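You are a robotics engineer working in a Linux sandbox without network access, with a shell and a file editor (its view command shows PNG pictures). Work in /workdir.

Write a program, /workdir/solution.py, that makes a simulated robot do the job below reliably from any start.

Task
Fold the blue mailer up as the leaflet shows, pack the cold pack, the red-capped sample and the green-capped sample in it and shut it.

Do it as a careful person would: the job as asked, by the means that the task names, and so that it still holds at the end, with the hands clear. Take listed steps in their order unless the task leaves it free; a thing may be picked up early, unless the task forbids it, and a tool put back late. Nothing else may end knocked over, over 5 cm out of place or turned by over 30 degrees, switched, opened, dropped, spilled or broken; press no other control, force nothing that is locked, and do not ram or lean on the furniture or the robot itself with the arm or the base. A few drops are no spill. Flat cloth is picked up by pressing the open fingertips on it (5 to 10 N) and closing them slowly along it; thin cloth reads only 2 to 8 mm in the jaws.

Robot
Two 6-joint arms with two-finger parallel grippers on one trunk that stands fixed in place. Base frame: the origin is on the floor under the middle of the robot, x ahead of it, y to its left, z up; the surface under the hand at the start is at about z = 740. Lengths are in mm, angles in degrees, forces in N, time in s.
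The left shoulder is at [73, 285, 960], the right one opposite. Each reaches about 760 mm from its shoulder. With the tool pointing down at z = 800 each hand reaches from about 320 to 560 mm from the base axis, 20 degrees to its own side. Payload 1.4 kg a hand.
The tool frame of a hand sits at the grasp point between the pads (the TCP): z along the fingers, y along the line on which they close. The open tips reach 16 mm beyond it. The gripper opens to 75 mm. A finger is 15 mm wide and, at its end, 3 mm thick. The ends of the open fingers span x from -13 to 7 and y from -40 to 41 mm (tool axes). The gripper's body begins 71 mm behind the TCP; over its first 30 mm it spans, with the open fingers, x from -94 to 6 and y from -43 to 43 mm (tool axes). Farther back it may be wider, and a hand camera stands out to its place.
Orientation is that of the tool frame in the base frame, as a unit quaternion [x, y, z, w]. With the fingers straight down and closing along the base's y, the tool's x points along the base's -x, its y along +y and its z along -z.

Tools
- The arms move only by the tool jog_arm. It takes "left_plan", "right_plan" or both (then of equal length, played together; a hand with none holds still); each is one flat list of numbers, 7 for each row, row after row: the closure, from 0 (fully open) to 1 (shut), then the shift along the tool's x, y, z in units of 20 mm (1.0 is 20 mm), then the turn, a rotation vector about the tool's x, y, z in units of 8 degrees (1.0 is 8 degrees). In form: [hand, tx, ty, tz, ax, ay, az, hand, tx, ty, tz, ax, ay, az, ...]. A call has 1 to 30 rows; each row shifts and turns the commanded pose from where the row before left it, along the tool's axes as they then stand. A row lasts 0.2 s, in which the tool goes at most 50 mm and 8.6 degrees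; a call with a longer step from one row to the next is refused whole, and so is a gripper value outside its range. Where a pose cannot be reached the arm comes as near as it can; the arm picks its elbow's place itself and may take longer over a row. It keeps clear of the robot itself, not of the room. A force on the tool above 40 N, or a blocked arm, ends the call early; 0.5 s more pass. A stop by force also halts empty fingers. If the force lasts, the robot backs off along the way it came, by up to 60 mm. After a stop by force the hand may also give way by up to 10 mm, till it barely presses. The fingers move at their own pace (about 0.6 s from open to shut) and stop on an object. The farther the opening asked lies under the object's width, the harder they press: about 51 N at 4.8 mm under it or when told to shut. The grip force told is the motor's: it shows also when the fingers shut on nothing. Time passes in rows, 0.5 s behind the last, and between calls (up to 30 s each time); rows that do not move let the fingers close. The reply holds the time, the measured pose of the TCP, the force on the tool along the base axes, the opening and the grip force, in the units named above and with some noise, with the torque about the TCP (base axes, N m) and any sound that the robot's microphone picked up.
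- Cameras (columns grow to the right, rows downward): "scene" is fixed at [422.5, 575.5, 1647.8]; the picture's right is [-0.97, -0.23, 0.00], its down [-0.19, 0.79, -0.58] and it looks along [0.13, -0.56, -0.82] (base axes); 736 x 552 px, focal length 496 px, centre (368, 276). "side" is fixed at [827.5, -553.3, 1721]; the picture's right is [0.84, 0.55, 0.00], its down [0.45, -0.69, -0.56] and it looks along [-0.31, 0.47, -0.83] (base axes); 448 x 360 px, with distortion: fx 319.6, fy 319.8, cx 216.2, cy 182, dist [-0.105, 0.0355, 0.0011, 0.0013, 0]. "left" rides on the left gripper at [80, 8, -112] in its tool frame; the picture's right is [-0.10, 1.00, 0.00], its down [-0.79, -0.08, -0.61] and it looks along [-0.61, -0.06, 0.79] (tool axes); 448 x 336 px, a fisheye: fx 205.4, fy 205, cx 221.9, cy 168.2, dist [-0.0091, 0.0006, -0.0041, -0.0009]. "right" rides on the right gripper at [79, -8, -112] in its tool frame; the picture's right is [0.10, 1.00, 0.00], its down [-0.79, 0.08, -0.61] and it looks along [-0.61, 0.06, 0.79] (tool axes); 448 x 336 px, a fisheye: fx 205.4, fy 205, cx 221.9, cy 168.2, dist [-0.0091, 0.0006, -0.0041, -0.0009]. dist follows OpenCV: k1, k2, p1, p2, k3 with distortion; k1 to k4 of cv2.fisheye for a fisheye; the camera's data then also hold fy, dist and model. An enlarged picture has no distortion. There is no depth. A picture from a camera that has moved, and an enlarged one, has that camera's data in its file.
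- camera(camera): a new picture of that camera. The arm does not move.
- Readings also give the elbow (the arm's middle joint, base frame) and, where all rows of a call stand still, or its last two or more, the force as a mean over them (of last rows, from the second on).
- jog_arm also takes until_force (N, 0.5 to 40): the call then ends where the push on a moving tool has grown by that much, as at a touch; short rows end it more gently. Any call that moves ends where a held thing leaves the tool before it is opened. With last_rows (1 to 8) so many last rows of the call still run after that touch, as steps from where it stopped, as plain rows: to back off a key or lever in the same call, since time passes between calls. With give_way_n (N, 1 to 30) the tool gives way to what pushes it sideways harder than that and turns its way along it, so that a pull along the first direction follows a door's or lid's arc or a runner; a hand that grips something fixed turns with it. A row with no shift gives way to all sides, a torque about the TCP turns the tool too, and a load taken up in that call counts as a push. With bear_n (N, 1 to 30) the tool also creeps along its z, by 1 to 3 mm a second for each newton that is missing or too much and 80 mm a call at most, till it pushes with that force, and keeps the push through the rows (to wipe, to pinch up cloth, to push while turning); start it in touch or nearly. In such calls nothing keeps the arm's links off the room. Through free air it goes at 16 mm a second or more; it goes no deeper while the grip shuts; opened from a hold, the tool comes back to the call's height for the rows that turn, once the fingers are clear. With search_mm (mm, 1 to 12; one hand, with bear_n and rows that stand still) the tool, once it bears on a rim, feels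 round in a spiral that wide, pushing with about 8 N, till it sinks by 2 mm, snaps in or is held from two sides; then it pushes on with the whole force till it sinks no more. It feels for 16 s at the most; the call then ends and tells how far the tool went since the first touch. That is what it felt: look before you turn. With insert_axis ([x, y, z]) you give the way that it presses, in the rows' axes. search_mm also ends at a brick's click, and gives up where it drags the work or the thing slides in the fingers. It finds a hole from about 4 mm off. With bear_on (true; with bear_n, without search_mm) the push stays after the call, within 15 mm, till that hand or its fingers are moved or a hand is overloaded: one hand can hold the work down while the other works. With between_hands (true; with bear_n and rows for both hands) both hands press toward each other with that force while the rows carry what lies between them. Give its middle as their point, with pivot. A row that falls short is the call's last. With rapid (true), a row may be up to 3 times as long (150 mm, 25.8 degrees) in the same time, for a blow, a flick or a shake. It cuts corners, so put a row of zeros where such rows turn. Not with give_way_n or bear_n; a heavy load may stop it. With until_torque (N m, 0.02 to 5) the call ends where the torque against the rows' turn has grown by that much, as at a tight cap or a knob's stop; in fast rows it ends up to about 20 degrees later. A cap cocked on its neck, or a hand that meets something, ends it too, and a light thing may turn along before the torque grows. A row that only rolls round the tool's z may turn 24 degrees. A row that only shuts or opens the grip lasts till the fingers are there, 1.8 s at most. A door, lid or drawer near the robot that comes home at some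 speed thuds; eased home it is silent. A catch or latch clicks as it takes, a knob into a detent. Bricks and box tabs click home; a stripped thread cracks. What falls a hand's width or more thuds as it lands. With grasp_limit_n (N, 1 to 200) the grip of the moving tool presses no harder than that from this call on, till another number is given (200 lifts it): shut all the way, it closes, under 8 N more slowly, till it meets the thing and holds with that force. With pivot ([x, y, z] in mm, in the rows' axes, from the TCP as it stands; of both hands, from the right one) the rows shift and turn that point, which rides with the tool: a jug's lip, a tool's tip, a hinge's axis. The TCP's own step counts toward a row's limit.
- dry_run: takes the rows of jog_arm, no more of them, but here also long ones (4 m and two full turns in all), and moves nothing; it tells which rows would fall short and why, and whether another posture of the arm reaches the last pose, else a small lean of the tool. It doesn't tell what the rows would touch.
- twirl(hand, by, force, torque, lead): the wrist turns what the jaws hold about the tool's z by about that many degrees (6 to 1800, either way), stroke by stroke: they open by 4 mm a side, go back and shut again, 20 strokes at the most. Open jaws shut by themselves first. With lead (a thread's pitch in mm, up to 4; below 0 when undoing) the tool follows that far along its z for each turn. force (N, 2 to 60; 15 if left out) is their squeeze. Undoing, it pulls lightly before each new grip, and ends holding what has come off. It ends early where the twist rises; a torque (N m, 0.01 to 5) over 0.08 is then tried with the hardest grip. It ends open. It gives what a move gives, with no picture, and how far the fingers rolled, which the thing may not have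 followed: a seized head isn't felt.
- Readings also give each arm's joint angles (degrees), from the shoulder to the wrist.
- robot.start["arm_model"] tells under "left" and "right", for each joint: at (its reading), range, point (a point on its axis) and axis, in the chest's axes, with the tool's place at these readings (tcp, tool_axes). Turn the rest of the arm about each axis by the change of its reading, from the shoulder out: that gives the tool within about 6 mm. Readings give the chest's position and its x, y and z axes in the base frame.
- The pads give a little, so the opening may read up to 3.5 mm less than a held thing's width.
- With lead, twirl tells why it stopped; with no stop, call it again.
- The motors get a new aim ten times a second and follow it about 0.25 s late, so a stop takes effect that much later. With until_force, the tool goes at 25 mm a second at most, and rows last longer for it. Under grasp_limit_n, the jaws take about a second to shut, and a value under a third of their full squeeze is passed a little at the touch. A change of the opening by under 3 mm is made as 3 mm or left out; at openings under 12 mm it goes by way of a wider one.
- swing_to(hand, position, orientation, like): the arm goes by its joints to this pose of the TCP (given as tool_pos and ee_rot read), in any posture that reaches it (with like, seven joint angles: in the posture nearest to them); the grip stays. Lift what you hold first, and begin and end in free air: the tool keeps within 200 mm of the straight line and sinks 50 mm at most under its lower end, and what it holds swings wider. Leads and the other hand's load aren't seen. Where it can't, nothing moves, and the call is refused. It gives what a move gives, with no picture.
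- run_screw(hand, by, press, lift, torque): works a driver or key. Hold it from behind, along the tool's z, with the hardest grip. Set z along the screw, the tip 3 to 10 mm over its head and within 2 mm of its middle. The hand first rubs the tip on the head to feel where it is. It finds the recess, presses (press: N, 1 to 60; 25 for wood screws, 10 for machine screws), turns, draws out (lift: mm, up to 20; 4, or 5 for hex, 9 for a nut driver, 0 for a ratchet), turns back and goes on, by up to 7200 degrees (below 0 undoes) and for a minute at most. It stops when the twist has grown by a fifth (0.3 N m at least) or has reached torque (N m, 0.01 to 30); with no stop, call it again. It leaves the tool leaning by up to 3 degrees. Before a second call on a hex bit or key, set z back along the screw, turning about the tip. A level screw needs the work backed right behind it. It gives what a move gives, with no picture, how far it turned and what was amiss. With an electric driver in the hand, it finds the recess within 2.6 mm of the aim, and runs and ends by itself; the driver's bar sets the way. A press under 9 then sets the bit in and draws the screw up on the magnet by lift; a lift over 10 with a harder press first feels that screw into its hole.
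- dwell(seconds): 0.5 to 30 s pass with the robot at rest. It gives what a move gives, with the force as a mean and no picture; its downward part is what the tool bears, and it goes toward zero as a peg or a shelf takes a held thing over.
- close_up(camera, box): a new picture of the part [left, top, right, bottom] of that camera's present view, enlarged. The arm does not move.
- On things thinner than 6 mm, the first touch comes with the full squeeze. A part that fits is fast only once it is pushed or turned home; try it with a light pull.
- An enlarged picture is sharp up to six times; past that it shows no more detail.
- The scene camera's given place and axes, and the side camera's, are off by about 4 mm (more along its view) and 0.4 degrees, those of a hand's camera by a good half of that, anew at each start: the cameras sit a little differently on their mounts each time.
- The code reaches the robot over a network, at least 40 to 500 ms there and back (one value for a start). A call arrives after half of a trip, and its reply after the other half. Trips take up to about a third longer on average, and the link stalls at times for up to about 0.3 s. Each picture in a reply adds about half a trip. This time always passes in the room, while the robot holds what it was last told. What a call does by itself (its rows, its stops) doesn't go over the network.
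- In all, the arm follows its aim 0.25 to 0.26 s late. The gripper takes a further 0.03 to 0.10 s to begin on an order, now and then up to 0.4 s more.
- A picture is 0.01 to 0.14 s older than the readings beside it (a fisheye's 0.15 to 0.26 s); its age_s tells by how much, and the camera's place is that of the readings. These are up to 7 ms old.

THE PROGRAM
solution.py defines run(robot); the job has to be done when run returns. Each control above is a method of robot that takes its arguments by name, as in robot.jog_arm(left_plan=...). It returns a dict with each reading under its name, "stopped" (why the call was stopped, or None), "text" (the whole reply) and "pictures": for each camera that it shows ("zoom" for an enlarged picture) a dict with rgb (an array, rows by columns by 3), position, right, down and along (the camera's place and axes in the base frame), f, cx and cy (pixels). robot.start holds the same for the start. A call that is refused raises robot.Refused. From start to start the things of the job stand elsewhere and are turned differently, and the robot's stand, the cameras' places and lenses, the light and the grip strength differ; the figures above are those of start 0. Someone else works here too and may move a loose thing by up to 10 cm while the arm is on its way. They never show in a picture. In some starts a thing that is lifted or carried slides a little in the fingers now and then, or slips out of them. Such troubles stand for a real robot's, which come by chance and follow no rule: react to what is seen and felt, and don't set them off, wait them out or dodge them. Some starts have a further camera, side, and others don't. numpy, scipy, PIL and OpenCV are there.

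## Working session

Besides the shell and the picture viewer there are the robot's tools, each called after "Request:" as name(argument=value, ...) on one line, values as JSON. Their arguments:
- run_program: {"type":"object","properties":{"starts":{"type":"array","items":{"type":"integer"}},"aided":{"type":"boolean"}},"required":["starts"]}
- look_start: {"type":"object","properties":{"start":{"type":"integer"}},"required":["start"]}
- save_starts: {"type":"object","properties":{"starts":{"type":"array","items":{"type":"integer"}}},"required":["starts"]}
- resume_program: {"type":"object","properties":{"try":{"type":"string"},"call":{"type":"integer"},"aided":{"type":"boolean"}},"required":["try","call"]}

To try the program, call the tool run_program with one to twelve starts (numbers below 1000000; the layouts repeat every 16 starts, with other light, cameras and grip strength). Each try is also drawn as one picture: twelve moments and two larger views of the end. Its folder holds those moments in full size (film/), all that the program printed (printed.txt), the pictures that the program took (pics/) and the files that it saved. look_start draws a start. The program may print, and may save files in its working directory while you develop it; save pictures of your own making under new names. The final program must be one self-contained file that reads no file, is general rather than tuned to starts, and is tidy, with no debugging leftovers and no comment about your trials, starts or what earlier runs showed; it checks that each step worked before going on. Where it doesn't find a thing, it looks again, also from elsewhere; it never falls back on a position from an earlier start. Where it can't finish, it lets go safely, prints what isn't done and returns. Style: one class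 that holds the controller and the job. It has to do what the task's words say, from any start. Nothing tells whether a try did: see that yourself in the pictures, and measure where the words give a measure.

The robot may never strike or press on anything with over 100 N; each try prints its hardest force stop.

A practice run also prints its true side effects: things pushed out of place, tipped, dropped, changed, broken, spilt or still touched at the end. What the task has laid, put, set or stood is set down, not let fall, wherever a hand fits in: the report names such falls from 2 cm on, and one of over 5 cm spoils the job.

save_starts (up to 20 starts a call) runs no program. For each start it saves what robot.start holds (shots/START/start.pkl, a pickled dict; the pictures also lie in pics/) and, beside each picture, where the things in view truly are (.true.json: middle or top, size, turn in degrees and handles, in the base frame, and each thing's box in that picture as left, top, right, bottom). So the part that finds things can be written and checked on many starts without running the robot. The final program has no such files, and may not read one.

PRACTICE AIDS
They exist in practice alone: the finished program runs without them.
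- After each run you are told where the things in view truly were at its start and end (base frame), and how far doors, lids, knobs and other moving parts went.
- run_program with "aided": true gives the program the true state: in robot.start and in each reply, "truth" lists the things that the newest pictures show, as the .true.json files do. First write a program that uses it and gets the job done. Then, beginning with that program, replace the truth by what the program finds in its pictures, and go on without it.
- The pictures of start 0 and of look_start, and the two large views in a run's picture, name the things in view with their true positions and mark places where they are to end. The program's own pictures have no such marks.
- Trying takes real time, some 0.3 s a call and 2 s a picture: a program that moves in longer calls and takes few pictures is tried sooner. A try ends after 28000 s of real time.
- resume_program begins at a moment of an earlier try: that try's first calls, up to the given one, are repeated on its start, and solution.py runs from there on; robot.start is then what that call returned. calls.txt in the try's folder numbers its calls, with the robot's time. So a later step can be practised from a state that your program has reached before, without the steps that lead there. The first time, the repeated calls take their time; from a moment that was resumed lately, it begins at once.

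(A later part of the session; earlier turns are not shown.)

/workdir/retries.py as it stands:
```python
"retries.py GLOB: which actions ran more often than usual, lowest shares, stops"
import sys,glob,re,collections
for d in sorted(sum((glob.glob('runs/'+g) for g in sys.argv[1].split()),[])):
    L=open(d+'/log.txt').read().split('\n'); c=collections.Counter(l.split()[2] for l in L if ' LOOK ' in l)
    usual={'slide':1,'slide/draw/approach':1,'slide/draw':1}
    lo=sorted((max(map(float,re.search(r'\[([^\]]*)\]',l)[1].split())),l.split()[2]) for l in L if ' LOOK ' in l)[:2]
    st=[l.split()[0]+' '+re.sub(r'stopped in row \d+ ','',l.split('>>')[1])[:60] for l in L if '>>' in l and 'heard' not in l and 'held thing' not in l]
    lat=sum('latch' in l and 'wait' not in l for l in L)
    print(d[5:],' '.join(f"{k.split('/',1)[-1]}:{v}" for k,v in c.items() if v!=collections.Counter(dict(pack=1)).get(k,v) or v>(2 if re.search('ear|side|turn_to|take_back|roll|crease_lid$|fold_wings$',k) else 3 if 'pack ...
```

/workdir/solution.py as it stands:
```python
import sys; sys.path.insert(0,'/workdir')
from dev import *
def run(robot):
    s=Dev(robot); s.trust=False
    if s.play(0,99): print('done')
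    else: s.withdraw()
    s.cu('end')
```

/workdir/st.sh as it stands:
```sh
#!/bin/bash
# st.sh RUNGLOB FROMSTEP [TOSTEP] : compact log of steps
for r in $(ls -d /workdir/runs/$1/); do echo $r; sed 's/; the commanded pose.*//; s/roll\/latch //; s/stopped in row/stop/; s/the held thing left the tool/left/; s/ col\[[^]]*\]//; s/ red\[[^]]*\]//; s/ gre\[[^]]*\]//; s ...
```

```bash
cd /workdir; cat src/b_arms.py
```

```text
class Mailer:
    """The controller of both arms, the tracker of the mailer, and the job."""

    def __init__(self, robot):
        self.robot, self.now, self.sounds = robot, robot.start, ""
        self.errors = {hand: USUAL_ERRORS.copy() for hand in HANDS}
        self.friction = {hand: USUAL_FRICTION.copy() for hand in HANDS}
        self.droop = {hand: np.zeros(6) for hand in HANDS}
        self.command, self.wanted, self.slip, self.goal, self.mount = {}, {}, {}, {}, {}
        self.centre, self.yaw, self.folds = vec(400, 0, TABLE), 0.0, dict.fromkeys(NAMES[1:], 0.0)
        self.near = self.far = self.load = self.calibrated = None
        self.things, self.packed = {}, {}
        for hand in HANDS:
            self.settle(hand, 75)
            (p, R), picture = self.reading(hand), robot.start["pictures"][hand]
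            self.mount[hand] = (R.T @ (picture["position"] - p) - TIP,
                                R.T @ np.array([picture[axis] for axis in ("right", "down", "along")]).T)

    # The arms

    def reading(self, hand):
        return vec(*self.now[hand + "_tool_pos"]), Rotation.from_quat(self.now[hand + "_ee_rot"]).as_matrix()

    def angles(self, hand):
        return inverse(hand, *self.reading(hand))[0]

    def opening(self, hand):
        return self.now[hand + "_finger_gap"]

    def model(self, hand, q, slip, errors=None):
        """Where the fingertips and the tool's axes truly are at joint readings q, reached in the directions of slip."""
        e = self.errors[hand] if errors is None else errors
        p, R, _ = forward(hand, q + e[:6] + e[18] * sag(hand, q) - slip * e[BACKLASH])
        Q, middle = turn(e[9:12]), vec(400, 0, TABLE)
        return apply(Q, p + apply(R, TIP) - middle) + middle + e[6:9], Q @ R

    def pose(self, hand):
        return self.model(hand, self.angles(hand), self.slip[hand])

    def solve(self, hand, aims):
        """Joint readings that put a hand at aims, and the room that they leave to its limits and to the trunk."""
        tips, axes, e = np.array([aim.tip for aim in aims]), np.array([aim.axes for aim in aims]), self.errors[hand]
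        Q, middle = turn(e[9:12]), vec(400, 0, TABLE)
        q, room = inverse(hand, (tips - apply(axes, TIP) - middle - e[6:9]) @ Q + middle, Q.T @ axes)
        q = q - e[:6] - e[18] * sag(hand, q)
        p, R, _ = forward(hand, q)
        corners = p[:, None] + (CORNERS + TIP) @ R.transpose(0, 2, 1)
        beam = np.maximum(corners[..., 0] - BEAM_FRONT, corners[..., 2] - BEAM_TOP).min(1)
        shoulder = norm(corners - SHOULDER[hand], axis=2).min(1) - SHOULDER_RADIUS
        return q, np.min([room + 8, inverse(hand, p, R)[1], beam / 2, shoulder / 2], 0)

    def room(self, hand, *aims):
        return self.solve(hand, aims)[1].min()

    def settle(self, hand, gap):
        """Take the measured pose for the commanded one, as the robot does after a stop."""
        self.command[hand], self.wanted[hand], self.slip[hand] = self.reading(hand), self.angles(hand), np.zeros(6)
        self.goal[hand] = Aim(*self.pose(hand), gap)

    def renew_command(self, hand):
        """After a row that fell short the commanded pose is unknown: have it set to the measured one."""
        self.now = self.robot.swing_to(hand=hand, position=self.now[hand + "_tool_pos"], orientation=self.now[hand + "_ee_rot"],
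                                       like=self.now[hand + "_joint angles"])

    def spaced(self, speed, paths):
        """Paths of aims cut into equally many steps, each short enough for one row."""
        last, steps = self.goal, {hand: [] for hand in paths}
        for k in range(max(map(len, paths.values()))):
            ahead = {hand: path[min(k, len(path) - 1)] for hand, path in paths.items()}
            swing = {hand: turn_of(last[hand].axes.T @ ahead[hand].axes) for hand in paths}
            count = max(int(np.ceil(max(norm(ahead[hand].tip - last[hand].tip) / (speed * .2), .5,
                                        norm(ahead[hand].wrench[:3] - last[hand].wrench[:3]) / 2.5,
                                        norm(swing[hand]) / min(6, speed / 5)) - 1e-6)) for hand in paths)
            for hand in paths:
                a, b = last[hand], ahead[hand]
                steps[hand] += [Aim(a.tip + (b.tip - a.tip) * t, a.axes @ turn(swing[hand] * t), a.gap + (b.gap - a.gap) * t,
                                    a.wrench + (b.wrench - a.wrench) * t) for t in np.arange(1, count + 1) / count]
            last = ahead
        return steps

    def rows(self, hand, aims):
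        """One row for each aim, allowing for the wrench and the joints' friction, each with the state that it leaves."""
        q, room = self.solve(hand, aims)
        if room.min() < -4:
            raise RuntimeError(f"the {hand} hand cannot reach {aims[room.argmin()].tip.round()}")
        q = q + apply(levers(hand, q), [aim.wrench for aim in aims]) / STIFFNESS
        wanted, slip, (p, R), rows = self.wanted[hand], self.slip[hand], self.command[hand], []
        for angles, aim in zip(q, aims):
            slip, wanted = np.clip(slip + (angles - wanted) / .15, -1, 1), angles
            beyond = slip * (self.friction[hand] + self.errors[hand][BACKLASH]) + self.droop[hand]
            place, axes, _ = forward(hand, np.clip(angles + beyond, LOW, HIGH))
            shift, swing = R.T @ (place - p), turn_of(R.T @ axes)
            shift, swing = unit(shift) * min(norm(shift), 49), unit(swing) * min(norm(swing), 8.5)
            p, R = p + R @ shift, R @ turn(swing)
            rows.append(([1 - aim.gap / 75, *shift / 20, *swing / 8], (wanted, slip, (p, R), aim)))
        return rows

    def move(self, speed, paths, grip=None, stops=3):
        """Take hands through their paths of aims; after a stop, go on from where they are."""
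        steps = self.spaced(speed, paths)
        plans = {hand: self.rows(hand, aims) for hand, aims in steps.items()}
        count = len(next(iter(plans.values())))
        size = int(np.ceil(count / np.ceil(count / 30)))
        for first in range(0, count, size):
            part = {hand: rows[first:first + size] for hand, rows in plans.items()}
            call = {hand + "_plan": [float(x) for row, _ in rows for x in row] for hand, rows in part.items()}
            self.now = self.robot.jog_arm(**call, **({"grasp_limit_n": grip} if grip else {}))
            self.sounds += "".join(re.findall("heard:.*", self.now["text"]))
            stopped, short = self.now["stopped"], "".join(re.findall("out of reach.*", self.now["text"]))
            if stopped or short:
                row = re.search(r"row (\d+)", stopped or short)
                done = min(count - 1, first + (int(row[1]) - bool(stopped) if row else 0))
                rest = {hand: steps[hand][done:] if hand in steps else [self.goal[hand]] for hand in (HANDS if stopped else steps)}
                for hand, aims in rest.items():
                    if not stopped:
                        self.renew_command(hand)
                    self.settle(hand, aims[0].gap)
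                if stops:
                    return self.move(speed, rest, grip, stops - 1)
                if any(norm(aims[-1].tip - self.goal[hand].tip) > 15 for hand, aims in rest.items()):
                    raise RuntimeError(f"an arm cannot go on ({stopped or short})")
                return
            for hand, rows in part.items():
                self.wanted[hand], self.slip[hand], self.command[hand], self.goal[hand] = rows[-1][1]

    def go(self, hand, speed, *aims, grip=None):
        self.move(speed, {hand: aims}, grip)

    def braced(self, hand, speed, *aims):
        """Move one hand while the other, which holds the box down, takes up its push."""
        held = self.goal[OTHER[hand]]
        self.move(speed, {hand: aims, OTHER[hand]: [held._replace(wrench=np.r_[-.8 * aim.wrench[:2], held.wrench[2:]])
                                                    for aim in aims]})

    def press_to(self, hand, aim, direction):
        """Push harder or softer along a direction until the fingertips are at the aim."""
        direction = self.axes @ direction
        for _ in range(3):
            short = (aim.tip - self.pose(hand)[0]) @ direction
            if abs(short) < 1:
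                break
            lever = levers(hand, self.angles(hand))[:, :3] @ direction
            more = np.clip(short / np.radians(lever @ (lever / STIFFNESS)), -2, 2)
            aim = aim._replace(wrench=aim.wrench + np.r_[direction * more, 0, 0, 0])
            self.braced(hand, 60, aim)

    def wait(self, seconds):
        self.now = self.robot.dwell(seconds=seconds)
        self.sounds += "".join(re.findall("heard:.*", self.now["text"]))

    def pinch(self, aims, grip=30):
        """Shut hands at their aims, and tell whether each has card between its fingers."""
        self.move(40, {hand: [aim] for hand, aim in aims.items()}, grip)
        self.wait(.6)
        return all(.8 < self.opening(hand) < 7 for hand in aims)

    def let_go(self, hand, gap, back=45):
        """Take the load off a hand, open it, and draw it back along its fingers."""
        self.go(hand, 60, self.shifted(hand), *[self.shifted(hand, gap=gap)] * 4, self.shifted(hand, back=back, gap=gap))

    def lift_off(self, hand, height=14):
        self.go(hand, 60, self.shifted(hand), self.shifted(hand, UP * height))

    # Aims and routes

    @property
    def axes(self):
        return about(Z, self.yaw)

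    def at(self, place, axes, gap=0, force=(0, 0, 0), torque=(0, 0, 0), finger=0):
        """An aim given in the box frame; with finger 1 or -1 the place is that of one fingertip."""
        offset = axes[:, 1] * finger * gap / 2
        wrench = np.r_[self.axes @ force, self.axes @ (torque + np.cross(offset, force))]
        return Aim(self.centre + self.axes @ (place - offset), self.axes @ axes, gap, wrench)

    def shifted(self, hand, shift=(0, 0, 0), back=0, gap=None):
        """A hand's present aim without its wrench, shifted in the box's axes and drawn back along the fingers."""
        tip, axes, present, _ = self.goal[hand]
        return Aim(tip + self.axes @ shift - axes[:, 2] * back, axes, present if gap is None else gap)

    def eased(self, hand, aim):
        """An aim, with the fingers leaning away from the shoulder as far as it takes to reach it."""
        axis = unit(np.cross(aim.tip - SHOULDER[hand], UP))
        aims = [aim._replace(axes=turn(axis * lean) @ aim.axes) for lean in range(0, 60, 3)]
        return aims[np.argmax(np.minimum(self.solve(hand, aims)[1], 9))]

    def easiest(self, hand, make, choices):
        """The first choice whose aims are well within reach, or else the one that leaves the most room."""
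        return max(choices, key=lambda choice: min(12, self.room(hand, *make(choice))))

    def balls(self, hand, aims, arm=True):
        """The gripper, and the arm, at each of some aims as balls: their middles and radii."""
        local = [hand_balls(hand, 3 * round(aim.gap / 3)) for aim in aims]
        middles, radii = np.array([aim.tip + ball[:, :3] @ aim.axes.T for aim, ball in zip(aims, local)]), local[0][:, 3]
        if arm:
            joints = forward(hand, self.solve(hand, aims)[0])[2]
            places = [place[:, None] for place, _ in joints[1:5]] + [(joints[4][0] + 78 * joints[4][1])[:, None]]
            share = np.linspace(0, 1, 9)[:, None]
            middles = np.concatenate([middles, *(a + (b - a) * share for a, b in zip(places, places[1:]))], 1)
            radii = np.r_[radii, [40] * 27, [35] * 9]
        return middles, radii

    def clearance(self, hand, aims):
        """How far a hand at each of some aims keeps from the box and the table, and a third as far from the other arm."""
        turns, shifts = folded(self.folds)
        card = self.centre + (apply(turns[FACE_PANEL], FACE_POINT) + shifts[FACE_PANEL]) @ self.axes.T
        middles, radii = self.balls(hand, aims)
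        (others,), other_radii = self.balls(OTHER[hand], [self.goal[OTHER[hand]]])
        gaps = [cKDTree(card).query(middles)[0] - 3 - radii, middles[..., 2] - TABLE - radii]
        for group in (other_radii < 20, other_radii >= 20):
            apart, nearest = cKDTree(others[group]).query(middles)
            gaps.append((apart - other_radii[group][nearest] - radii) / 3)
        return np.min(gaps, (0, 2))

    def leg(self, hand, a, b):
        """Aims from a to b with the joints turning evenly, and the fingertips on a straight line where that is in reach."""
        p, q = self.solve(hand, (a, b))[0]
        shares = np.linspace(0, 1, 2 + int(max(abs(q - p).max() / 6, norm(b.tip - a.tip) / 25)))[1:-1]
        curved = [Aim(*self.model(hand, p + (q - p) * t, np.zeros(6)), a.gap + (b.gap - a.gap) * t) for t in shares] + [b]
        straight = [aim._replace(tip=a.tip + (b.tip - a.tip) * t) for t, aim in zip(shares, curved)] + [b]
        return straight if self.room(hand, *straight) >= min(2, self.room(hand, a, b)) else curved

    def travel(self, hand, aim, speed=250, margin=18):
        """Go through free air to an aim, by the first of several routes that keeps clear of everything."""
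        if self.goal[hand].wrench[2] < -3:
            self.lift_off(hand)
        start, best = self.shifted(hand), (-np.inf, None)
        ends, room = np.minimum(self.clearance(hand, (start, aim)) - 3, margin), min(2, self.room(hand, start, aim))
        for height, out in ((0, 0), (70, 0), (110, 0), (150, 0), (150, 170), (190, 0), (110, 260), (190, 260), (240, 170), (300, 0)):
            over = []
            for end in (start, aim):
                aside = max(0, out - (end.tip - self.centre)[1] * SIDE[hand]) * SIDE[hand] if out else 0
                over.append(self.eased(hand, end._replace(tip=end.tip + (0, aside, max(0, TABLE + height - end.tip[2])))))
            for stops in ([start, *over, aim], [start, over[1], aim], [start, over[0], aim])[:3 if height else 1]:
                route = [step for a, b in zip(stops, stops[1:]) if norm(b.tip - a.tip) > 1 or b is aim
                         for step in self.leg(hand, a, b)]
                tips = np.array([step.tip for step in route])
                needed = np.minimum(*(least + norm(tips - end.tip, axis=1) / 6 for least, end in zip(ends, (start, aim))))
                spare = min((self.clearance(hand, route) - np.minimum(needed, margin)).min(), 6 * (self.room(hand, *route) - room))
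                best = max(best, (spare, route), key=lambda pair: pair[0])
                if spare >= 0:
                    return self.go(hand, speed, *route)
        if best[0] < -12:
            raise RuntimeError(f"the {hand} hand finds no free way to {aim.tip.round()}")
        self.go(hand, speed / 2, *best[1])

    def park(self, hand, posture=PARKED):
        """Put a hand out of the way, where its camera overlooks the box."""
        tip = self.centre + vec(*posture[:3]) * (1, SIDE[hand], 1)
        if norm(tip - self.goal[hand].tip) > 15:
            self.travel(hand, self.eased(hand, Aim(tip, side_tool(SIDE[hand], *posture[3:]), self.goal[hand].gap)))
```

```bash
cd /workdir; cat src/f_shut.py; ls runs/103_start217 runs/103_start217/film | head -80
```

```text
    # Shutting the lid

    def on_wing(self, hand, lid, fold, share=0):
        """The aim of a hand on a wing's upper edge, bearing a share of the lid's spring. The hands lean differently, so
        that their wrists pass each other."""
        side, folds, lean = SIDE[hand], {"back": 89, "lid": lid, ("wing", SIDE[hand]): fold}, 37.5 + 4.5 * SIDE[hand]
        (Q, shift), across = lie(("wing", side), folds), lie("lid", folds)[0][:, 0]
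        R, place = tool(Q @ vec(-cos(lean), -side * sin(lean), 0), Q[:, 1] * side), shift + Q @ vec(210.5, 136 * side, 0)
        return self.at(place, R, 0, -UP * share * crease(12, lid) / max(40, 62 - place[0]), across * side * crease(6, fold) * (share > 0))

    def on_tuck(self, hand, lid, tuck, lid_torque=0, tuck_torque=0):
        """The aim of a hand on the tuck flap's side, loading the lid's crease and the flap's with these torques."""
        Q, shift = lie("tuck", {"back": 90, "lid": lid, "tuck": tuck})
        R, force = tool(Q @ vec(-sin(72), -SIDE[hand] * cos(72), 0), Q[:, 1] * SIDE[hand]), UP * (tuck_torque - lid_torque) / (121 * sin(lid))
        return self.at(shift + Q @ vec(301.5, 58 * SIDE[hand], 0), R, 0, force, -LEFT * tuck_torque - np.cross(Q[:, 0] * 46, force))

    def fold_wings(self):
        """Pinch both wings, draw the box between the hands, fold the wings, and tip the lid till the walls catch them."""
        lid = self.folds["lid"] + self.folds["back"] - 89
        self.take(HANDS, lambda hand: self.on_wing(hand, lid, 0), 36)
        self.centre, self.yaw = vec(*SHUT_PLACE, TABLE), 0.0
        self.move(40, {hand: [self.on_wing(hand, 0, 0)] for hand in HANDS})
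        self.look()
        self.move(40, {hand: [self.on_wing(hand, 0, fold, share=.5) for fold in np.linspace(0, 94, 15)] for hand in HANDS})
        self.move(40, {hand: between(partial(self.on_wing, hand), (0, 94, .5), (42, 97, .5)) for hand in HANDS})
        self.folds.update({"back": 89, "lid": 42, ("wing", 1): 92, ("wing", -1): 92})
        self.look({"lid": (21, 42, 51)})
        if self.folds["lid"] < 32:
            raise RuntimeError("the wings do not go in between the walls")

    def leave_wing(self, hand):
        self.go(hand, 40, self.on_wing(hand, 42, 91))
        self.let_go(hand, 14)
        aside = self.shifted(hand, (0, 80 * SIDE[hand], 15))
        self.go(hand, 150, aside._replace(axes=about(Y, 25) @ aside.axes))

    def anchor(self, hand):
        """Hold the box down by the top of a side wall, beside the lid."""
        R = side_tool(SIDE[hand], 40, pitch=10)

        def on_wall(y, up, force=0):
            return self.at((44, y * SIDE[hand], 76 + extent(R, UP) + up), R, force=-force * UP)

        def press():
            self.travel(hand, on_wall(115, 18))
            self.go(hand, 40, on_wall(100, 10), on_wall(98, 5), on_wall(91.5, 3), on_wall(91.5, 0), on_wall(91.5, 0, 16))

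        self.until(lambda: norm(self.pose(hand)[0] - on_wall(93, -3).tip) < 9, press, "the box cannot be held down")

    def crease_lid(self):
        """Take the lid over by the tuck flap, crease it with the wings inside, and give the flap a first bend."""
        hand, other = HANDS[::-1]
        on_tuck = partial(self.on_tuck, hand)

        def bend():
            lid, tuck = self.folds["lid"], self.folds["tuck"]
            self.anchor(other)
            if not .8 < self.opening(hand) < 7:
                self.take([hand], lambda _: on_tuck(lid, tuck), 40)
            self.braced(hand, 35, *between(on_tuck, (lid, tuck, crease(12, lid, 44), 0), (min(lid, 55), 20, 0, 280), (34, 47, -150, 330)))
            self.wait(5)
            self.braced(hand, 35, *between(on_tuck, (34, 47, -150, 330), (46, 24, 100, 0)))
            self.let_go(hand, 40)
            self.inspect(hand, {"lid": (24, 44, 72), "tuck": (0, 20, 45)})

        self.go(other, 40, self.on_wing(other, 42, 94, share=1))
        self.leave_wing(hand)
        self.take([hand], lambda _: on_tuck(41, 0), 40)
        self.go(hand, 40, on_tuck(42, 0, 220))
        self.leave_wing(other)
        self.inspect(other, {"lid": (30, 42, 51)})
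        self.go(hand, 35, *between(on_tuck, (42, 0, 220), (70, 0, 380)))
        self.folds["lid"] = 70
        self.look({"lid": (52, 70, 79)}, other)
        self.until(lambda: self.folds["tuck"] > 12, bend, "the tuck flap does not bend")

    def crease_tuck(self):
        """Fold the tuck flap over by its edge, with the sloping backs of the shut fingers."""
        hand, other = HANDS[::-1]

        def on_edge(lid, tuck, tuck_torque=0, lid_torque=0, clear=0):
            Q, shift = lie("tuck", {"back": 90, "lid": lid, "tuck": tuck})
            R, normal = about(Y, -np.interp(lid + tuck, (70, 155), (12, 36))) @ DOWN, tuck_torque / 65
            along = np.clip((normal * (65 + 121 * cos(tuck)) - lid_torque) / (121 * sin(tuck) + 1), -normal, 3 * normal)
            place = shift + Q @ vec(320.5, -64 * SIDE[hand], -1.5) + R @ vec(16.3 + .74 * clear, 0, 11.8 - .67 * clear)
            return self.at(place, R, 0, Q[:, 2] * normal - Q[:, 0] * along)

        def push():
            lid, tuck = self.folds["lid"], self.folds["tuck"]
            self.travel(hand, on_edge(lid, tuck, clear=22))
            self.anchor(other)
            self.go(hand, 40, on_edge(lid, tuck, clear=2))
            self.braced(hand, 35, *between(on_edge, (lid, tuck, 0, 0), (lid + 1, tuck + 3, 120, 150), (lid + 2, tuck + 18, 190, 150),
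                                           (48, max(60, tuck + 22), 210, 150), (48, 85, 210, 100), (46, 111, 220, 0)))
            self.wait(3)
            self.braced(hand, 35, *(on_edge(46, tuck, 220 * max(0, tuck - 70) / 38, clear=(108 - tuck) * .15)
                                    for tuck in np.linspace(108, 50, 8)))
            self.inspect(hand, {"lid": (24, 46, 72), "tuck": (9, 63, 84)})

        self.until(lambda: self.folds["tuck"] > 48, push, "the tuck flap does not stay folded")

    def shut_lid(self):
        """With one finger on the tuck flap and one on the lid, steer the flap in behind the front wall; press the lid home."""
        hand, other = HANDS[::-1]

        def spanning(pitch):
            across = vec(cos(pitch), 0, sin(pitch))
            return across, np.cross(across, LEFT), turn(across * -32 * SIDE[hand]) @ tool(np.cross(LEFT, across), LEFT * SIDE[hand])

        def astride(lid, tuck, pitch, tuck_torque=0, lid_torque=0, spare=75, up=0):
            folds = {"back": 89, "lid": lid, "tuck": tuck}
            (L, origin), (Q, shift), (across, above, R) = lie("lid", folds), lie("tuck", folds), spanning(pitch)
            place = shift + Q @ vec(293.5, -50 * SIDE[hand], -1.5)
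            gap = min(75, spare - (1.5 + (place - origin) @ L[:, 2]) / (across @ L[:, 2]))
            return self.at(place + across * gap / 2 + above * (up + 3), R, gap, Q[:, 2] * tuck_torque / 38 + L[:, 2] * lid_torque / 97)

        def on_lid(lid, force, pitch, gap):
            (L, origin), (across, above, R) = lie("lid", {"back": 89, "lid": lid}), spanning(pitch)
            return self.at(origin + L @ vec(231.5, -50 * SIDE[hand], -1.5) - across * gap / 2 + 3 * above, R, gap, L[:, 2] * force)

        def steer(lid, tuck):
            self.anchor(other)
            self.travel(hand, astride(lid, tuck, 20, up=40))
            self.go(hand, 60, astride(lid, tuck, 20, up=8))
            keys = ((lid, tuck, 20, 0, 0, 75), (lid, tuck + 3, 20, 60, 0, 75), (lid + 1, 85, 22, 130, 0, 75), (lid + 1, 100, 25, 165, 0, 60),
                    (lid + 1, 113, 30, 200, 0, 20), (lid + 1, 113, 30, 200, 0, 0), (lid + 6, 113, 35, 200, 250, 0),
                    (60, 113, 42, 200, 300, 0), (68, 112, 48, 190, 330, 0))
            for pair in zip(keys, keys[1:]):
                self.braced(hand, 35, *between(astride, *pair))
            gap = self.goal[hand].gap
            self.braced(hand, 35, *between(on_lid, (68, 3.5, 48, gap), (69, 3.5, 35, gap + 14), (70, 3.5, 20, 72), (78, 4, 20, 72)))
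            self.folds.update(lid=78, tuck=100)
            self.go(other, 40, self.shifted(other), self.shifted(other, (0, 25 * SIDE[other], 20)))
            self.park(other)

        def shut():
            if self.folds["lid"] < 68:
                steer(self.folds["lid"], self.folds["tuck"])
            else:
                self.travel(hand, on_lid(self.folds["lid"] - 10, 0, 20, 72))
            self.go(hand, 35, *between(on_lid, (self.folds["lid"], 4, 20, 72), (90, 7, 20, 72), (90, 12, 20, 72)))
            self.wait(8)
            self.lift_off(hand, 40)
            self.inspect(hand, {"lid": (36, 90, 96), "tuck": (54, 90, 114)})

        self.until(lambda: self.folds["back"] + self.folds["lid"] > 173, shut, "the lid does not stay shut")
        if self.folds["tuck"] < 78:
            raise RuntimeError("the tuck flap is not inside the box")

    # The job

    def steps(self):
        return (("find the mailer and the things", self.survey), ("slide the blank into reach", self.slide),
                ("raise the front wall", self.raise_front), ("fold the ears", self.fold_ears),
                ("raise the side walls", self.raise_sides), ("raise the back wall", self.raise_back),
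                ("roll the inner walls", self.roll_sides), ("pack the three things", self.pack),
                ("fold the wings", self.fold_wings), ("crease the lid", self.crease_lid),
                ("fold the tuck flap", self.crease_tuck), ("shut the lid", self.shut_lid))

    def withdraw(self):
        """Put back a carried thing, let go of the card and take the hands away, as far as that can be done."""
        with suppress(RuntimeError, self.robot.Refused):
            if self.load:
                hand, above, down = self.load
                self.travel(hand, above, 120, 40)
                self.go(hand, 40, down)
        for act in (lambda hand: self.let_go(hand, min(75, self.opening(hand) + 12), 30), self.park):
            for hand in HANDS:
                with suppress(RuntimeError, self.robot.Refused):
                    act(hand)

    def run(self):
        steps = self.steps()
        for k, (_, step) in enumerate(steps):
            try:
                step()
            except (RuntimeError, ValueError, self.robot.Refused) as trouble:
                self.withdraw()
                print(f"Stopped because {trouble}. Not done:", ", ".join(name for name, _ in steps[k:]))
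                return
        print("The mailer is folded, packed and shut.")


def run(robot):
    Mailer(robot).run()
runs/103_start217:
calls.txt
film
film.png
log.txt
look064.pkl
look068.pkl
look076.pkl
look079.pkl
look097.pkl
look104.pkl
look108.pkl
look119.pkl
look123.pkl
look134.pkl
look139.pkl
look149.pkl
look153.pkl
look167.pkl
look172.pkl
look189.pkl
look194.pkl
look211.pkl
look215.pkl
look221.pkl
look226.pkl
look243.pkl
look248.pkl
look254.pkl
look257.pkl
look265.pkl
look274.pkl
match058.pkl
match060.pkl
match062.pkl
pics
printed.txt
s1.pkl
s2.pkl
s3.pkl
s4.pkl
s5.pkl
s6.pkl
solution.py
v28_fail.png
v29_end.png

runs/103_start217/film:
00_0s.png
01_31s.png
02_75s.png
03_109s.png
04_136s.png
05_192s.png
06_244s.png
07_351s.png
08_438s.png
09_548s.png
10_757s.png
11_824s.png
```

```bash
cd /workdir; ./st.sh '103_start213' 8 | cut -c1-220; python3 retries.py '103_*'
```

```text
/workdir/runs/103_start213/
833 ==== 8 fold the wings
839 approach/travel l[63 166 182] e[-0 0 -2] g36
843 approach/travel r[62 -159 187] e[-1 1 -1] g36
843 LOOK fold_wings/take/approach [0.86] d[1.4 2.7] 0.4 rt 84/92
845 fold_wings/take l[62 135 150] e[-1 -1 -1] g36 r[62 -136 152] e[-1 0 2] g36
847 take/pinch l[62 136 145] e[-1 -0 -6] g2 r[61 -136 148] e[-2 0 -3] g2
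848 wait 0.6 [2.4 2.3]
850 fold_wings l[62 134 145] e[-2 -2 -5] g2 r[63 -137 149] e[-2 -1 -1] g2 lid=-2 box[451 -18 742 2 1]
850 LOOK fold_wings [0.83] d[2.0 0.0] 0.0 rt 84/92
858 fold_wings l[14 85 146] e[-2 -0 -6] g2 r[12 -86 149] e[-4 -1 -2] g2 lw=95 rw=91 box[450 -16 742 -1 0]
860 fold_wings l[-25 82 95] e[-2 0 -5] g2 F[0 0 -1] r[-25 -81 100] e[-2 1 -1] g2 F[0 0 -1] lw=97 lt=88 rw=96 box[451 -18 742 1 0]
860 LOOK fold_wings [0.71 0.40 0.02 0.06] d[-2.2 -2.4] 0.1 lid 43/-2? rt 84/92
860 saved s9 428
860 ==== 9 crease the lid
864 crease_lid l[-25 87 95] e[-2 2 -5] g2 F[0 0 -3] lw=93
865 crease_lid/leave_wing r[-25 -86 100] e[-2 1 -0] g2 rw=90 box[448 -19 741 0 0]
867 leave_wing/let_go r[-67 -86 114] e[-0 1 1] g14 lid=39
869 crease_lid/leave_wing r[-67 -166 128] e[-1 1 -0] g14
875 approach/travel r[-77 -74 231] e[-1 -2 -2] g38 F=90 B=91
875 LOOK crease_lid/take/approach [0.76] d[-0.1 -0.2] 0.5 
877 crease_lid/take r[-51 -60 197] e[-3 -2 -4] g38
880 take/pinch r[-48 -59 200] e[0 -1 -1] g2
881 wait 0.6 [2.4 2.4]
882 crease_lid r[-49 -58 199] e[1 0 1] g2 F[0 0 -3] tuck=2
883 crease_lid/leave_wing l[-26 87 94] e[-2 -0 -6] g2 lw=90
886 leave_wing/let_go l[-70 88 103] e[-2 2 -2] g14 lw=88
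887 crease_lid/leave_wing l[-68 165 121] e[-0 -2 0] g14
890 LOOK crease_lid [0.77] d[1.5 -0.4] 0.5 lid 41/40 rfe 83/90 rt 83/92
894 crease_lid r[-98 -59 127] e[-3 -1 -5] g2 F[0 0 -3] lid=70 tuck=-2
894 LOOK crease_lid [0.70 0.69 0.69 0.69] d[-0.2 -1.7] 0.1 lid 70/70 rfe 81/90 rt 84/92
900 press/travel l[43 114 95] e[-1 -1 -2] g0
903 anchor/press l[41 93 74] e[-3 1 -4] g0 F[0 0 -16] box[446 -18 741 1 0]
907 crease_lid/bend r[-52 -57 187] e[-0 1 5] g3 F[0 0 7] l[41 93 74] e[-3 2 -5] g0 F[0 0 -16] lid=34 tuck=44 lw=92 rw=88 box[447 -19 743 1 1]
912 wait 5 [0.0 2.7]
914 crease_lid/bend r[-71 -59 172] e[-2 -1 -3] g2 F[0 0 -1] l[40 92 74] e[-4 0 -5] g0 F[0 0 -16] lid=46 tuck=23 box[446 -19 741 1 0]
916 bend/let_go r[-109 -73 191] e[-0 -1 2] g40
922 LOOK crease_lid/bend [0.86] d[0.9 3.7] -0.1 lid 47/46 tuck 22/23
922 saved s10 457
922 ==== 10 fold the tuck flap
928 push/travel r[-122 62 178] e[-2 -2 0] g0
929 crease_tuck/push r[-106 62 167] e[-3 -2 -0] g0
935 crease_tuck/push r[-57 62 82] e[1 -2 1] g0 F[3 0 -1] l[37 87 73] e[-6 -0 -6] g0 F[-3 0 -16] tuck=111
938 wait 3 [0.0 0.0]
942 crease_tuck/push r[-112 62 139] e[-2 -2 -1] g0 l[38 88 71] e[-5 0 -7] g0 F[0 0 -16] tuck=63
946 LOOK crease_tuck/push [0.80] d[1.4 2.4] 0.1 lid 46/45 tuck 62/63 lt 83/89
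946 saved s11 465
946 ==== 11 shut the lid
950 travel/lift_off l[40 86 90] e[-2 -3 -3] g0 lid=44 lw=88
951 press/travel l[43 114 93] e[-1 -1 -3] g0
955 anchor/press l[41 92 74] e[-3 1 -4] g0 F[0 0 -16]
958 steer/travel r[-41 47 201] e[-3 -3 -2] g75
959 shut/steer r[-29 49 173] e[-1 -1 -1] g75
961 shut/steer r[-27 48 161] e[-2 -2 -3] g75 F[1 0 -1] l[41 92 74] e[-3 1 -4] g0 F[-0 0 -16] tuck=70
963 shut/steer r[-22 47 147] e[-2 -3 -5] g75 F[2 -0 -3] l[40 91 74] e[-4 -0 -5] g0 F[-2 0 -16] lid=46 tuck=88
964 shut/steer r[-14 46 143] e[-0 -4 -4] g75 F[4 -0 -2] l[40 91 74] e[-4 -0 -5] g0 F[-3 -0 -16] tuck=102
966 shut/steer r[-9 44 143] e[7 -6 2] g60 F[5 0 -2] l[39 91 73] e[-5 -0 -5] g0 F[-4 0 -16] B=89 tuck=116
968 shut/steer r[-11 44 141] e[13 -6 5] g39 F[5 0 -2] l[39 91 73] e[-5 -0 -5] g0 F[-4 0 -16] lid=42 tuck=121
969 shut/steer r[-24 45 126] e[5 -5 -2] g39 F[3 0 -3] l[38 90 72] e[-6 -1 -6] g0 F[-3 -0 -16] lid=52 tuck=118
971 shut/steer r[-32 44 112] e[3 -6 -2] g38 F[4 -0 -3] l[38 91 73] e[-6 -1 -6] g0 F[-3 -0 -16] lid=60
973 shut/steer r[-36 44 101] e[3 -6 0] g39 F[4 -0 -3] l[38 91 73] e[-6 -1 -6] g0 F[-3 -0 -16] lid=67 tuck=116
977 shut/steer r[-73 44 81] e[-7 -6 -8] g72 F[-1 0 -4] l[41 93 72] e[-3 1 -6] g0 F[1 -0 -16] B=91 lid=81 tuck=97
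980 shut/steer l[38 114 86] e[-6 -2 -13] g0 lid=85 tuck=94 box[446 6 746 2 3]
985 shut_lid/shut r[-80 42 64] e[-11 -8 -4] g72 F[-0 -0 -12] box[435 122 741 9 0]
993 wait 8 [0.0 72.1]
996 shut/lift_off r[-72 48 106] e[-3 -2 -3] g72
999 LOOK shut_lid/shut [0.20 0.26 0.37 0.79] d[-0.4 2.5] 0.2 lid 87/89 tuck 94/91 rt 83/91
999 saved s12 487
103_start206 hold/approach:3 hold/approach:2 hold/approach:2 take/approach:3 | latch 27 | [(0.7, 'crease_lid'), (0.71, 'fold_wings')] []
103_start208 hold/approach:3 hold/approach:2 hold/approach:2 take/approach:3 | latch 26 | [(0.73, 'crease_lid/take/approach'), (0.75, 'crease_lid')] []
103_start210 hold/approach:3 hold/approach:2 hold/approach:2 take/approach:3 stow:5 | latch 26 | [(0.69, 'fold_wings/take/approach'), (0.73, 'crease_lid')] []
103_start211 hold/approach:3 hold/approach:2 hold/approach:2 take/approach:3 | latch 28 | [(0.65, 'crease_lid/take/approach'), (0.68, 'shut_lid/shut')] []
103_start213 draw/approach:2 draw:2 hold/approach:3 hold/approach:2 hold/approach:2 take/approach:3 | latch 27 | [(0.7, 'crease_lid'), (0.71, 'fold_wings')] []
103_start217 hold/approach:3 hold/approach:2 hold/approach:2 take/approach:3 | latch 73 | [(0.77, 'raise_sides/raise_side/lift'), (0.81, 'push/hold/approach')] []
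```

```bash
cd /workdir; cat dev.py; cat go.sh full.sh; ls runs/103_start213/film runs/103_start213/*.png
```

```text
import pickle,sys,traceback,time,os
from mailer import *
from PIL import Image
np.set_printoptions(precision=1,suppress=True,linewidth=200)
TN={'front':'front wall','back':'back wall','lid':'lid','tuck':'tuck flap'}; SH={'front':'F','back':'B','lid':'lid','tuck':'tuck'}
for _s,_n in((1,'left'),(-1,'right')):
    for a,b,c in(('front ear','front ear','fe'),('back ear','back ear','be'),('wing','lid wing','w'),('outer','outer wall','o'),('top','wall top','t'),('inner','inner wall','i')): TN[a,_s]=_n+' '+b; SH[a,_s]=_n[0]+c
def f(v,n=0): return '['+' '.join(f'{x:.{n}f}' for x in v)+']'
def where(k=2):
    w=[x.name for x in traceback.extract_stack() if x.filename.endswith('mailer.py') and x.name not in('until','go','braced','move','run','<lambda>','inspect','look')]
    return '/'.join(w[-k:])
class Spy:
    def __init__(s,robot,dev): s._r,s._d=robot,dev; s.Refused=robot.Refused; s.start=robot.start
    def __getattr__(s,name):
        def call(**k):
            r=getattr(s._r,name)(**k); s._d.calls+=1; s._d.heard(r); return r
        return call
class Dev(Mailer):
    trust=False
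    def __init__(s,robot,load=None):
        s.log=open('log.txt','w'); s.calls=0; s.true={}; s.seen={}; s.tf=dict.fromkeys(TN,0.); s.shown=dict(s.tf); s.gauge=(0,0j); s.t=0; s.n=0; s.cams=dict(robot.start.get('pictures',{}))
        if load:
            s.__dict__.update(pickle.load(open(load,'rb'))); s.robot=Spy(robot,s)
        else: s.heard(robot.start); super().__init__(Spy(robot,s))
    def save(s,name):
        pickle.dump({k:v for k,v in s.__dict__.items() if k not in('robot','log','n','trust')},open(name+'.pkl','wb')); s.p('saved',name,s.calls)
    def p(s,*a): print(f'{s.t:.0f}',*a,file=s.log,flush=True)
    def heard(s,r):
        s.t=r.get('time_s',s.t)
        if r.get('truth'):
            s.seen={x['name']:x for x in r['truth']}; s.true.update(s.seen)
            s.tf.update({k:s.seen['blue mailer '+n]['now'] for k,n in TN.items() if 'blue mailer '+n in s.seen})
        for l in r.get('text','').split('\n'):
            if r is not getattr(s,'_start',None) and re.search('stopped|heard|reach|refus',l): s.p('>>',l[:220])
    def true_box(s):
        t=s.seen; m=s.true['blue mailer']; P=[(0,0)]; Q=[m['centre'][:2]]
        for k,p in (('front wall',(-61.5,0)),('back wall',(61.5,0)),('left outer wall',(0,98.3)),('right outer wall',(0,-98.3))):
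            if 'blue mailer '+k in t: P.append(p); Q.append(t['blue mailer '+k]['pivot'][:2])
        P,Q=np.array(P)@(1,1j),np.array(Q)@(1,1j); w=((Q-Q.mean())*(P-P.mean()).conj()).sum()+3000*np.exp(1j*np.radians(m['yaw']+90)); w/=abs(w); c=Q.mean()-w*P.mean()
        return s.mine((c.real,c.imag),np.degrees(np.angle(w)))
    def mine(s,c,yaw):
        z=complex(*c[:2])*np.exp(1j*np.radians(s.gauge[0]))+s.gauge[1]; return vec(z.real,z.imag,TABLE),yaw+s.gauge[0]
    def changes(s):
        o=''
        for k,v in s.tf.items():
            if abs(v-s.shown[k])>1.5: o+=f' {SH[k]}={v:.0f}'; s.shown[k]=v
        m=s.true.get('blue mailer')
        if m:
            b=(*m['centre'],m['yaw']+90,m['tilt'])
            if abs(np.subtract(b,s.shown.get('b',0))).max()>1.5: o+=' box'+f(b); s.shown['b']=b
        for k in SIZES:
            m=s.true.get(k)
            if m:
                b=(*m['centre'],m['yaw'],m['tilt'])
                if abs(np.subtract(b,s.shown.get(k,0))).max()>2.5: o+=' '+k[:3]+f(b); s.shown[k]=b
        return o
    def move(s,speed,paths,grip=None,stops=3):
        super().move(speed,paths,grip,stops); o=where()
        for h in paths:
            p=s.pose(h)[0]; o+=f" {h[0]}{f((p-s.centre)@s.axes)} e{f((p-s.goal[h].tip)@s.axes)} g{s.opening(h):.0f}"
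            if norm(s.goal[h].wrench[:3])>.3: o+=' F'+f(s.goal[h].wrench[:3]@s.axes)
            if norm(s.goal[h].wrench[:3])>17: o+=' N'+f(s.now[h+'_force'])
        s.p(o+s.changes())
    def wait(s,t):
        super().wait(t); s.p('wait',t,f([s.opening(h) for h in HANDS],1)+s.changes())
    def learn_errors(s,views):
        r=super().learn_errors(views); s.p('cal',[len(v) for v in views.values()],f'{r:.2f}',s.centre,f'{s.yaw:.1f}'); return r
    def calibrate(s):
        super().calibrate()
        if s.seen:
            s.gauge=(0,0j); c,y=s.true_box(); s.gauge=(s.yaw-y,complex(*s.centre[:2])-complex(*c[:2])*np.exp(1j*np.radians(s.yaw-y))); s.p('gauge',s.centre-c,f'{s.yaw-y:.1f}')
        for h in HANDS: s.p(h,f(s.errors[h],1),f(s.friction[h],2),f(s.droop[h],2))
    def small(s,v): return dict(lens=v['lens'],eye=v['eye'],frame=v['frame'],slack=v['slack'],free=(v['free']>.5))
    def track(s,views,ranges):
        if not s.shares: s.rec['views']=[s.small(v) for v in views]
        s.shares.append(super().track(views,ranges)); return s.shares[-1]
    def sees(s,ranges):
        s.shares=[]; rec=s.rec=dict(ranges=ranges,prior=(s.centre,s.yaw,dict(s.folds)),where=where(3),t=s.t); err=None
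        ok=super().sees(ranges)
        rec['got']=(s.centre,s.yaw,dict(s.folds)); o=f"LOOK {where(3)} {f(s.shares,2)} "; s.rec=None
        if s.seen:
            c,y=s.true_box(); fresh=[k for k,n in TN.items() if 'blue mailer '+n in s.seen]; rec['truth']=(c,y,dict(s.tf),fresh,s.true['blue mailer'])
            o+=f"d{f((s.centre-c)[:2],1)} {s.yaw-y:.1f} "+' '.join(f"{SH[k]} {s.folds[k]:.0f}/{s.tf[k]:.0f}{'' if k in fresh else '?'}" for k in TN if k in ranges or (k in fresh and abs(s.folds[k]-s.tf[k])>5))
            if s.trust: s.centre,s.yaw=c,y; s.folds.update({k:s.tf[k] for k in fresh})
        else: o+=f"{f(s.centre[:2])} {s.yaw:.1f} "+' '.join(f"{SH[k]} {s.folds[k]:.0f}" for k in ranges)
        s.p(o); s.n+=1; pickle.dump(rec,open(f'look{s.calls:03d}.pkl','wb'))
        return ok
    def match(s,view,name,middle,reach,boxed=False):
        sc,c,yaw=r=super().match(view,name,middle,reach,boxed); o=f'MATCH {where(2)} {name[:3]} {sc:.2f} {f(c[:2])} {yaw}'
        if name in s.seen:
            tc,ty=s.mine(s.seen[name]['centre'],s.seen[name]['yaw']); k=180 if name==PACK else 360; o+=f" d{f((c-tc)[:2])} {(yaw-ty+k/2)%k-k/2:.0f}"
        s.p(o); pickle.dump(dict(view=s.small(view),args=(name,middle,reach),got=r,truth=s.seen.get(name) and (tc,ty)),open(f'match{s.calls:03d}.pkl','wb')); return r
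    def cu(s,n,P=(0,0,30),w=200,c='scene'):
        if c not in s.cams: return
        cam=s.cams[c]; P=s.centre+s.axes@vec(*P); seen=np.array([cam[k] for k in('right','down','along')])@(P-cam['position']); u,v=project(cam,seen); w=w*cam['f']/seen[2]; H,W=cam['rgb'].shape[:2]
        r=s.robot.close_up(camera=c,box=[max(0,int(u-w)),max(0,int(v-w*.75)),min(W,int(u+w)),min(H,int(v+w*.75))])
        s.n+=1; Image.fromarray(r['pictures']['zoom']['rgb']).save(f'v{s.n:02d}_{n}.png')
    def play(s,first=0,last=99):
        for k,(name,step) in enumerate(s.steps()):
            if not first<=k<=last: continue
            try: s.p('====',k,name); step(); s.save(f's{k+1}')
            except Exception as e:
                s.p('FAIL',k,repr(e),[(x.name,x.lineno) for x in traceback.extract_tb(e.__traceback__)][1:]); print('FAIL',k,e); s.cu('fail'); return False
        return True
#!/bin/bash
# go.sh RUN STEP [last] [trust] -> writes solution.py resuming from saved state
r=$(ls -d /workdir/runs/$1*/); cat > /workdir/solution.py <<X
import sys; sys.path.insert(0,'/workdir')
from dev import *
def run(robot):
    s=Dev(robot,'${r}s$2.pkl'); s.trust=${4:-True}
    s.play($2,${3:-99})
X
grep "saved s$2 " $r/log.txt; tail -1 $r/calls.txt
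#!/bin/bash
cat > /workdir/solution.py <<X
import sys; sys.path.insert(0,'/workdir')
from dev import *
def run(robot):
    s=Dev(robot); s.trust=${1:-False}
    if s.play(0,${2:-99}): print('done')
    else: s.withdraw()
    s.cu('end')
X
runs/103_start213/film.png
runs/103_start213/v48_end.png

runs/103_start213/film:
00_0s.png
01_44s.png
02_70s.png
03_113s.png
04_165s.png
05_236s.png
06_301s.png
07_436s.png
08_607s.png
09_793s.png
10_883s.png
11_1005s.png
```

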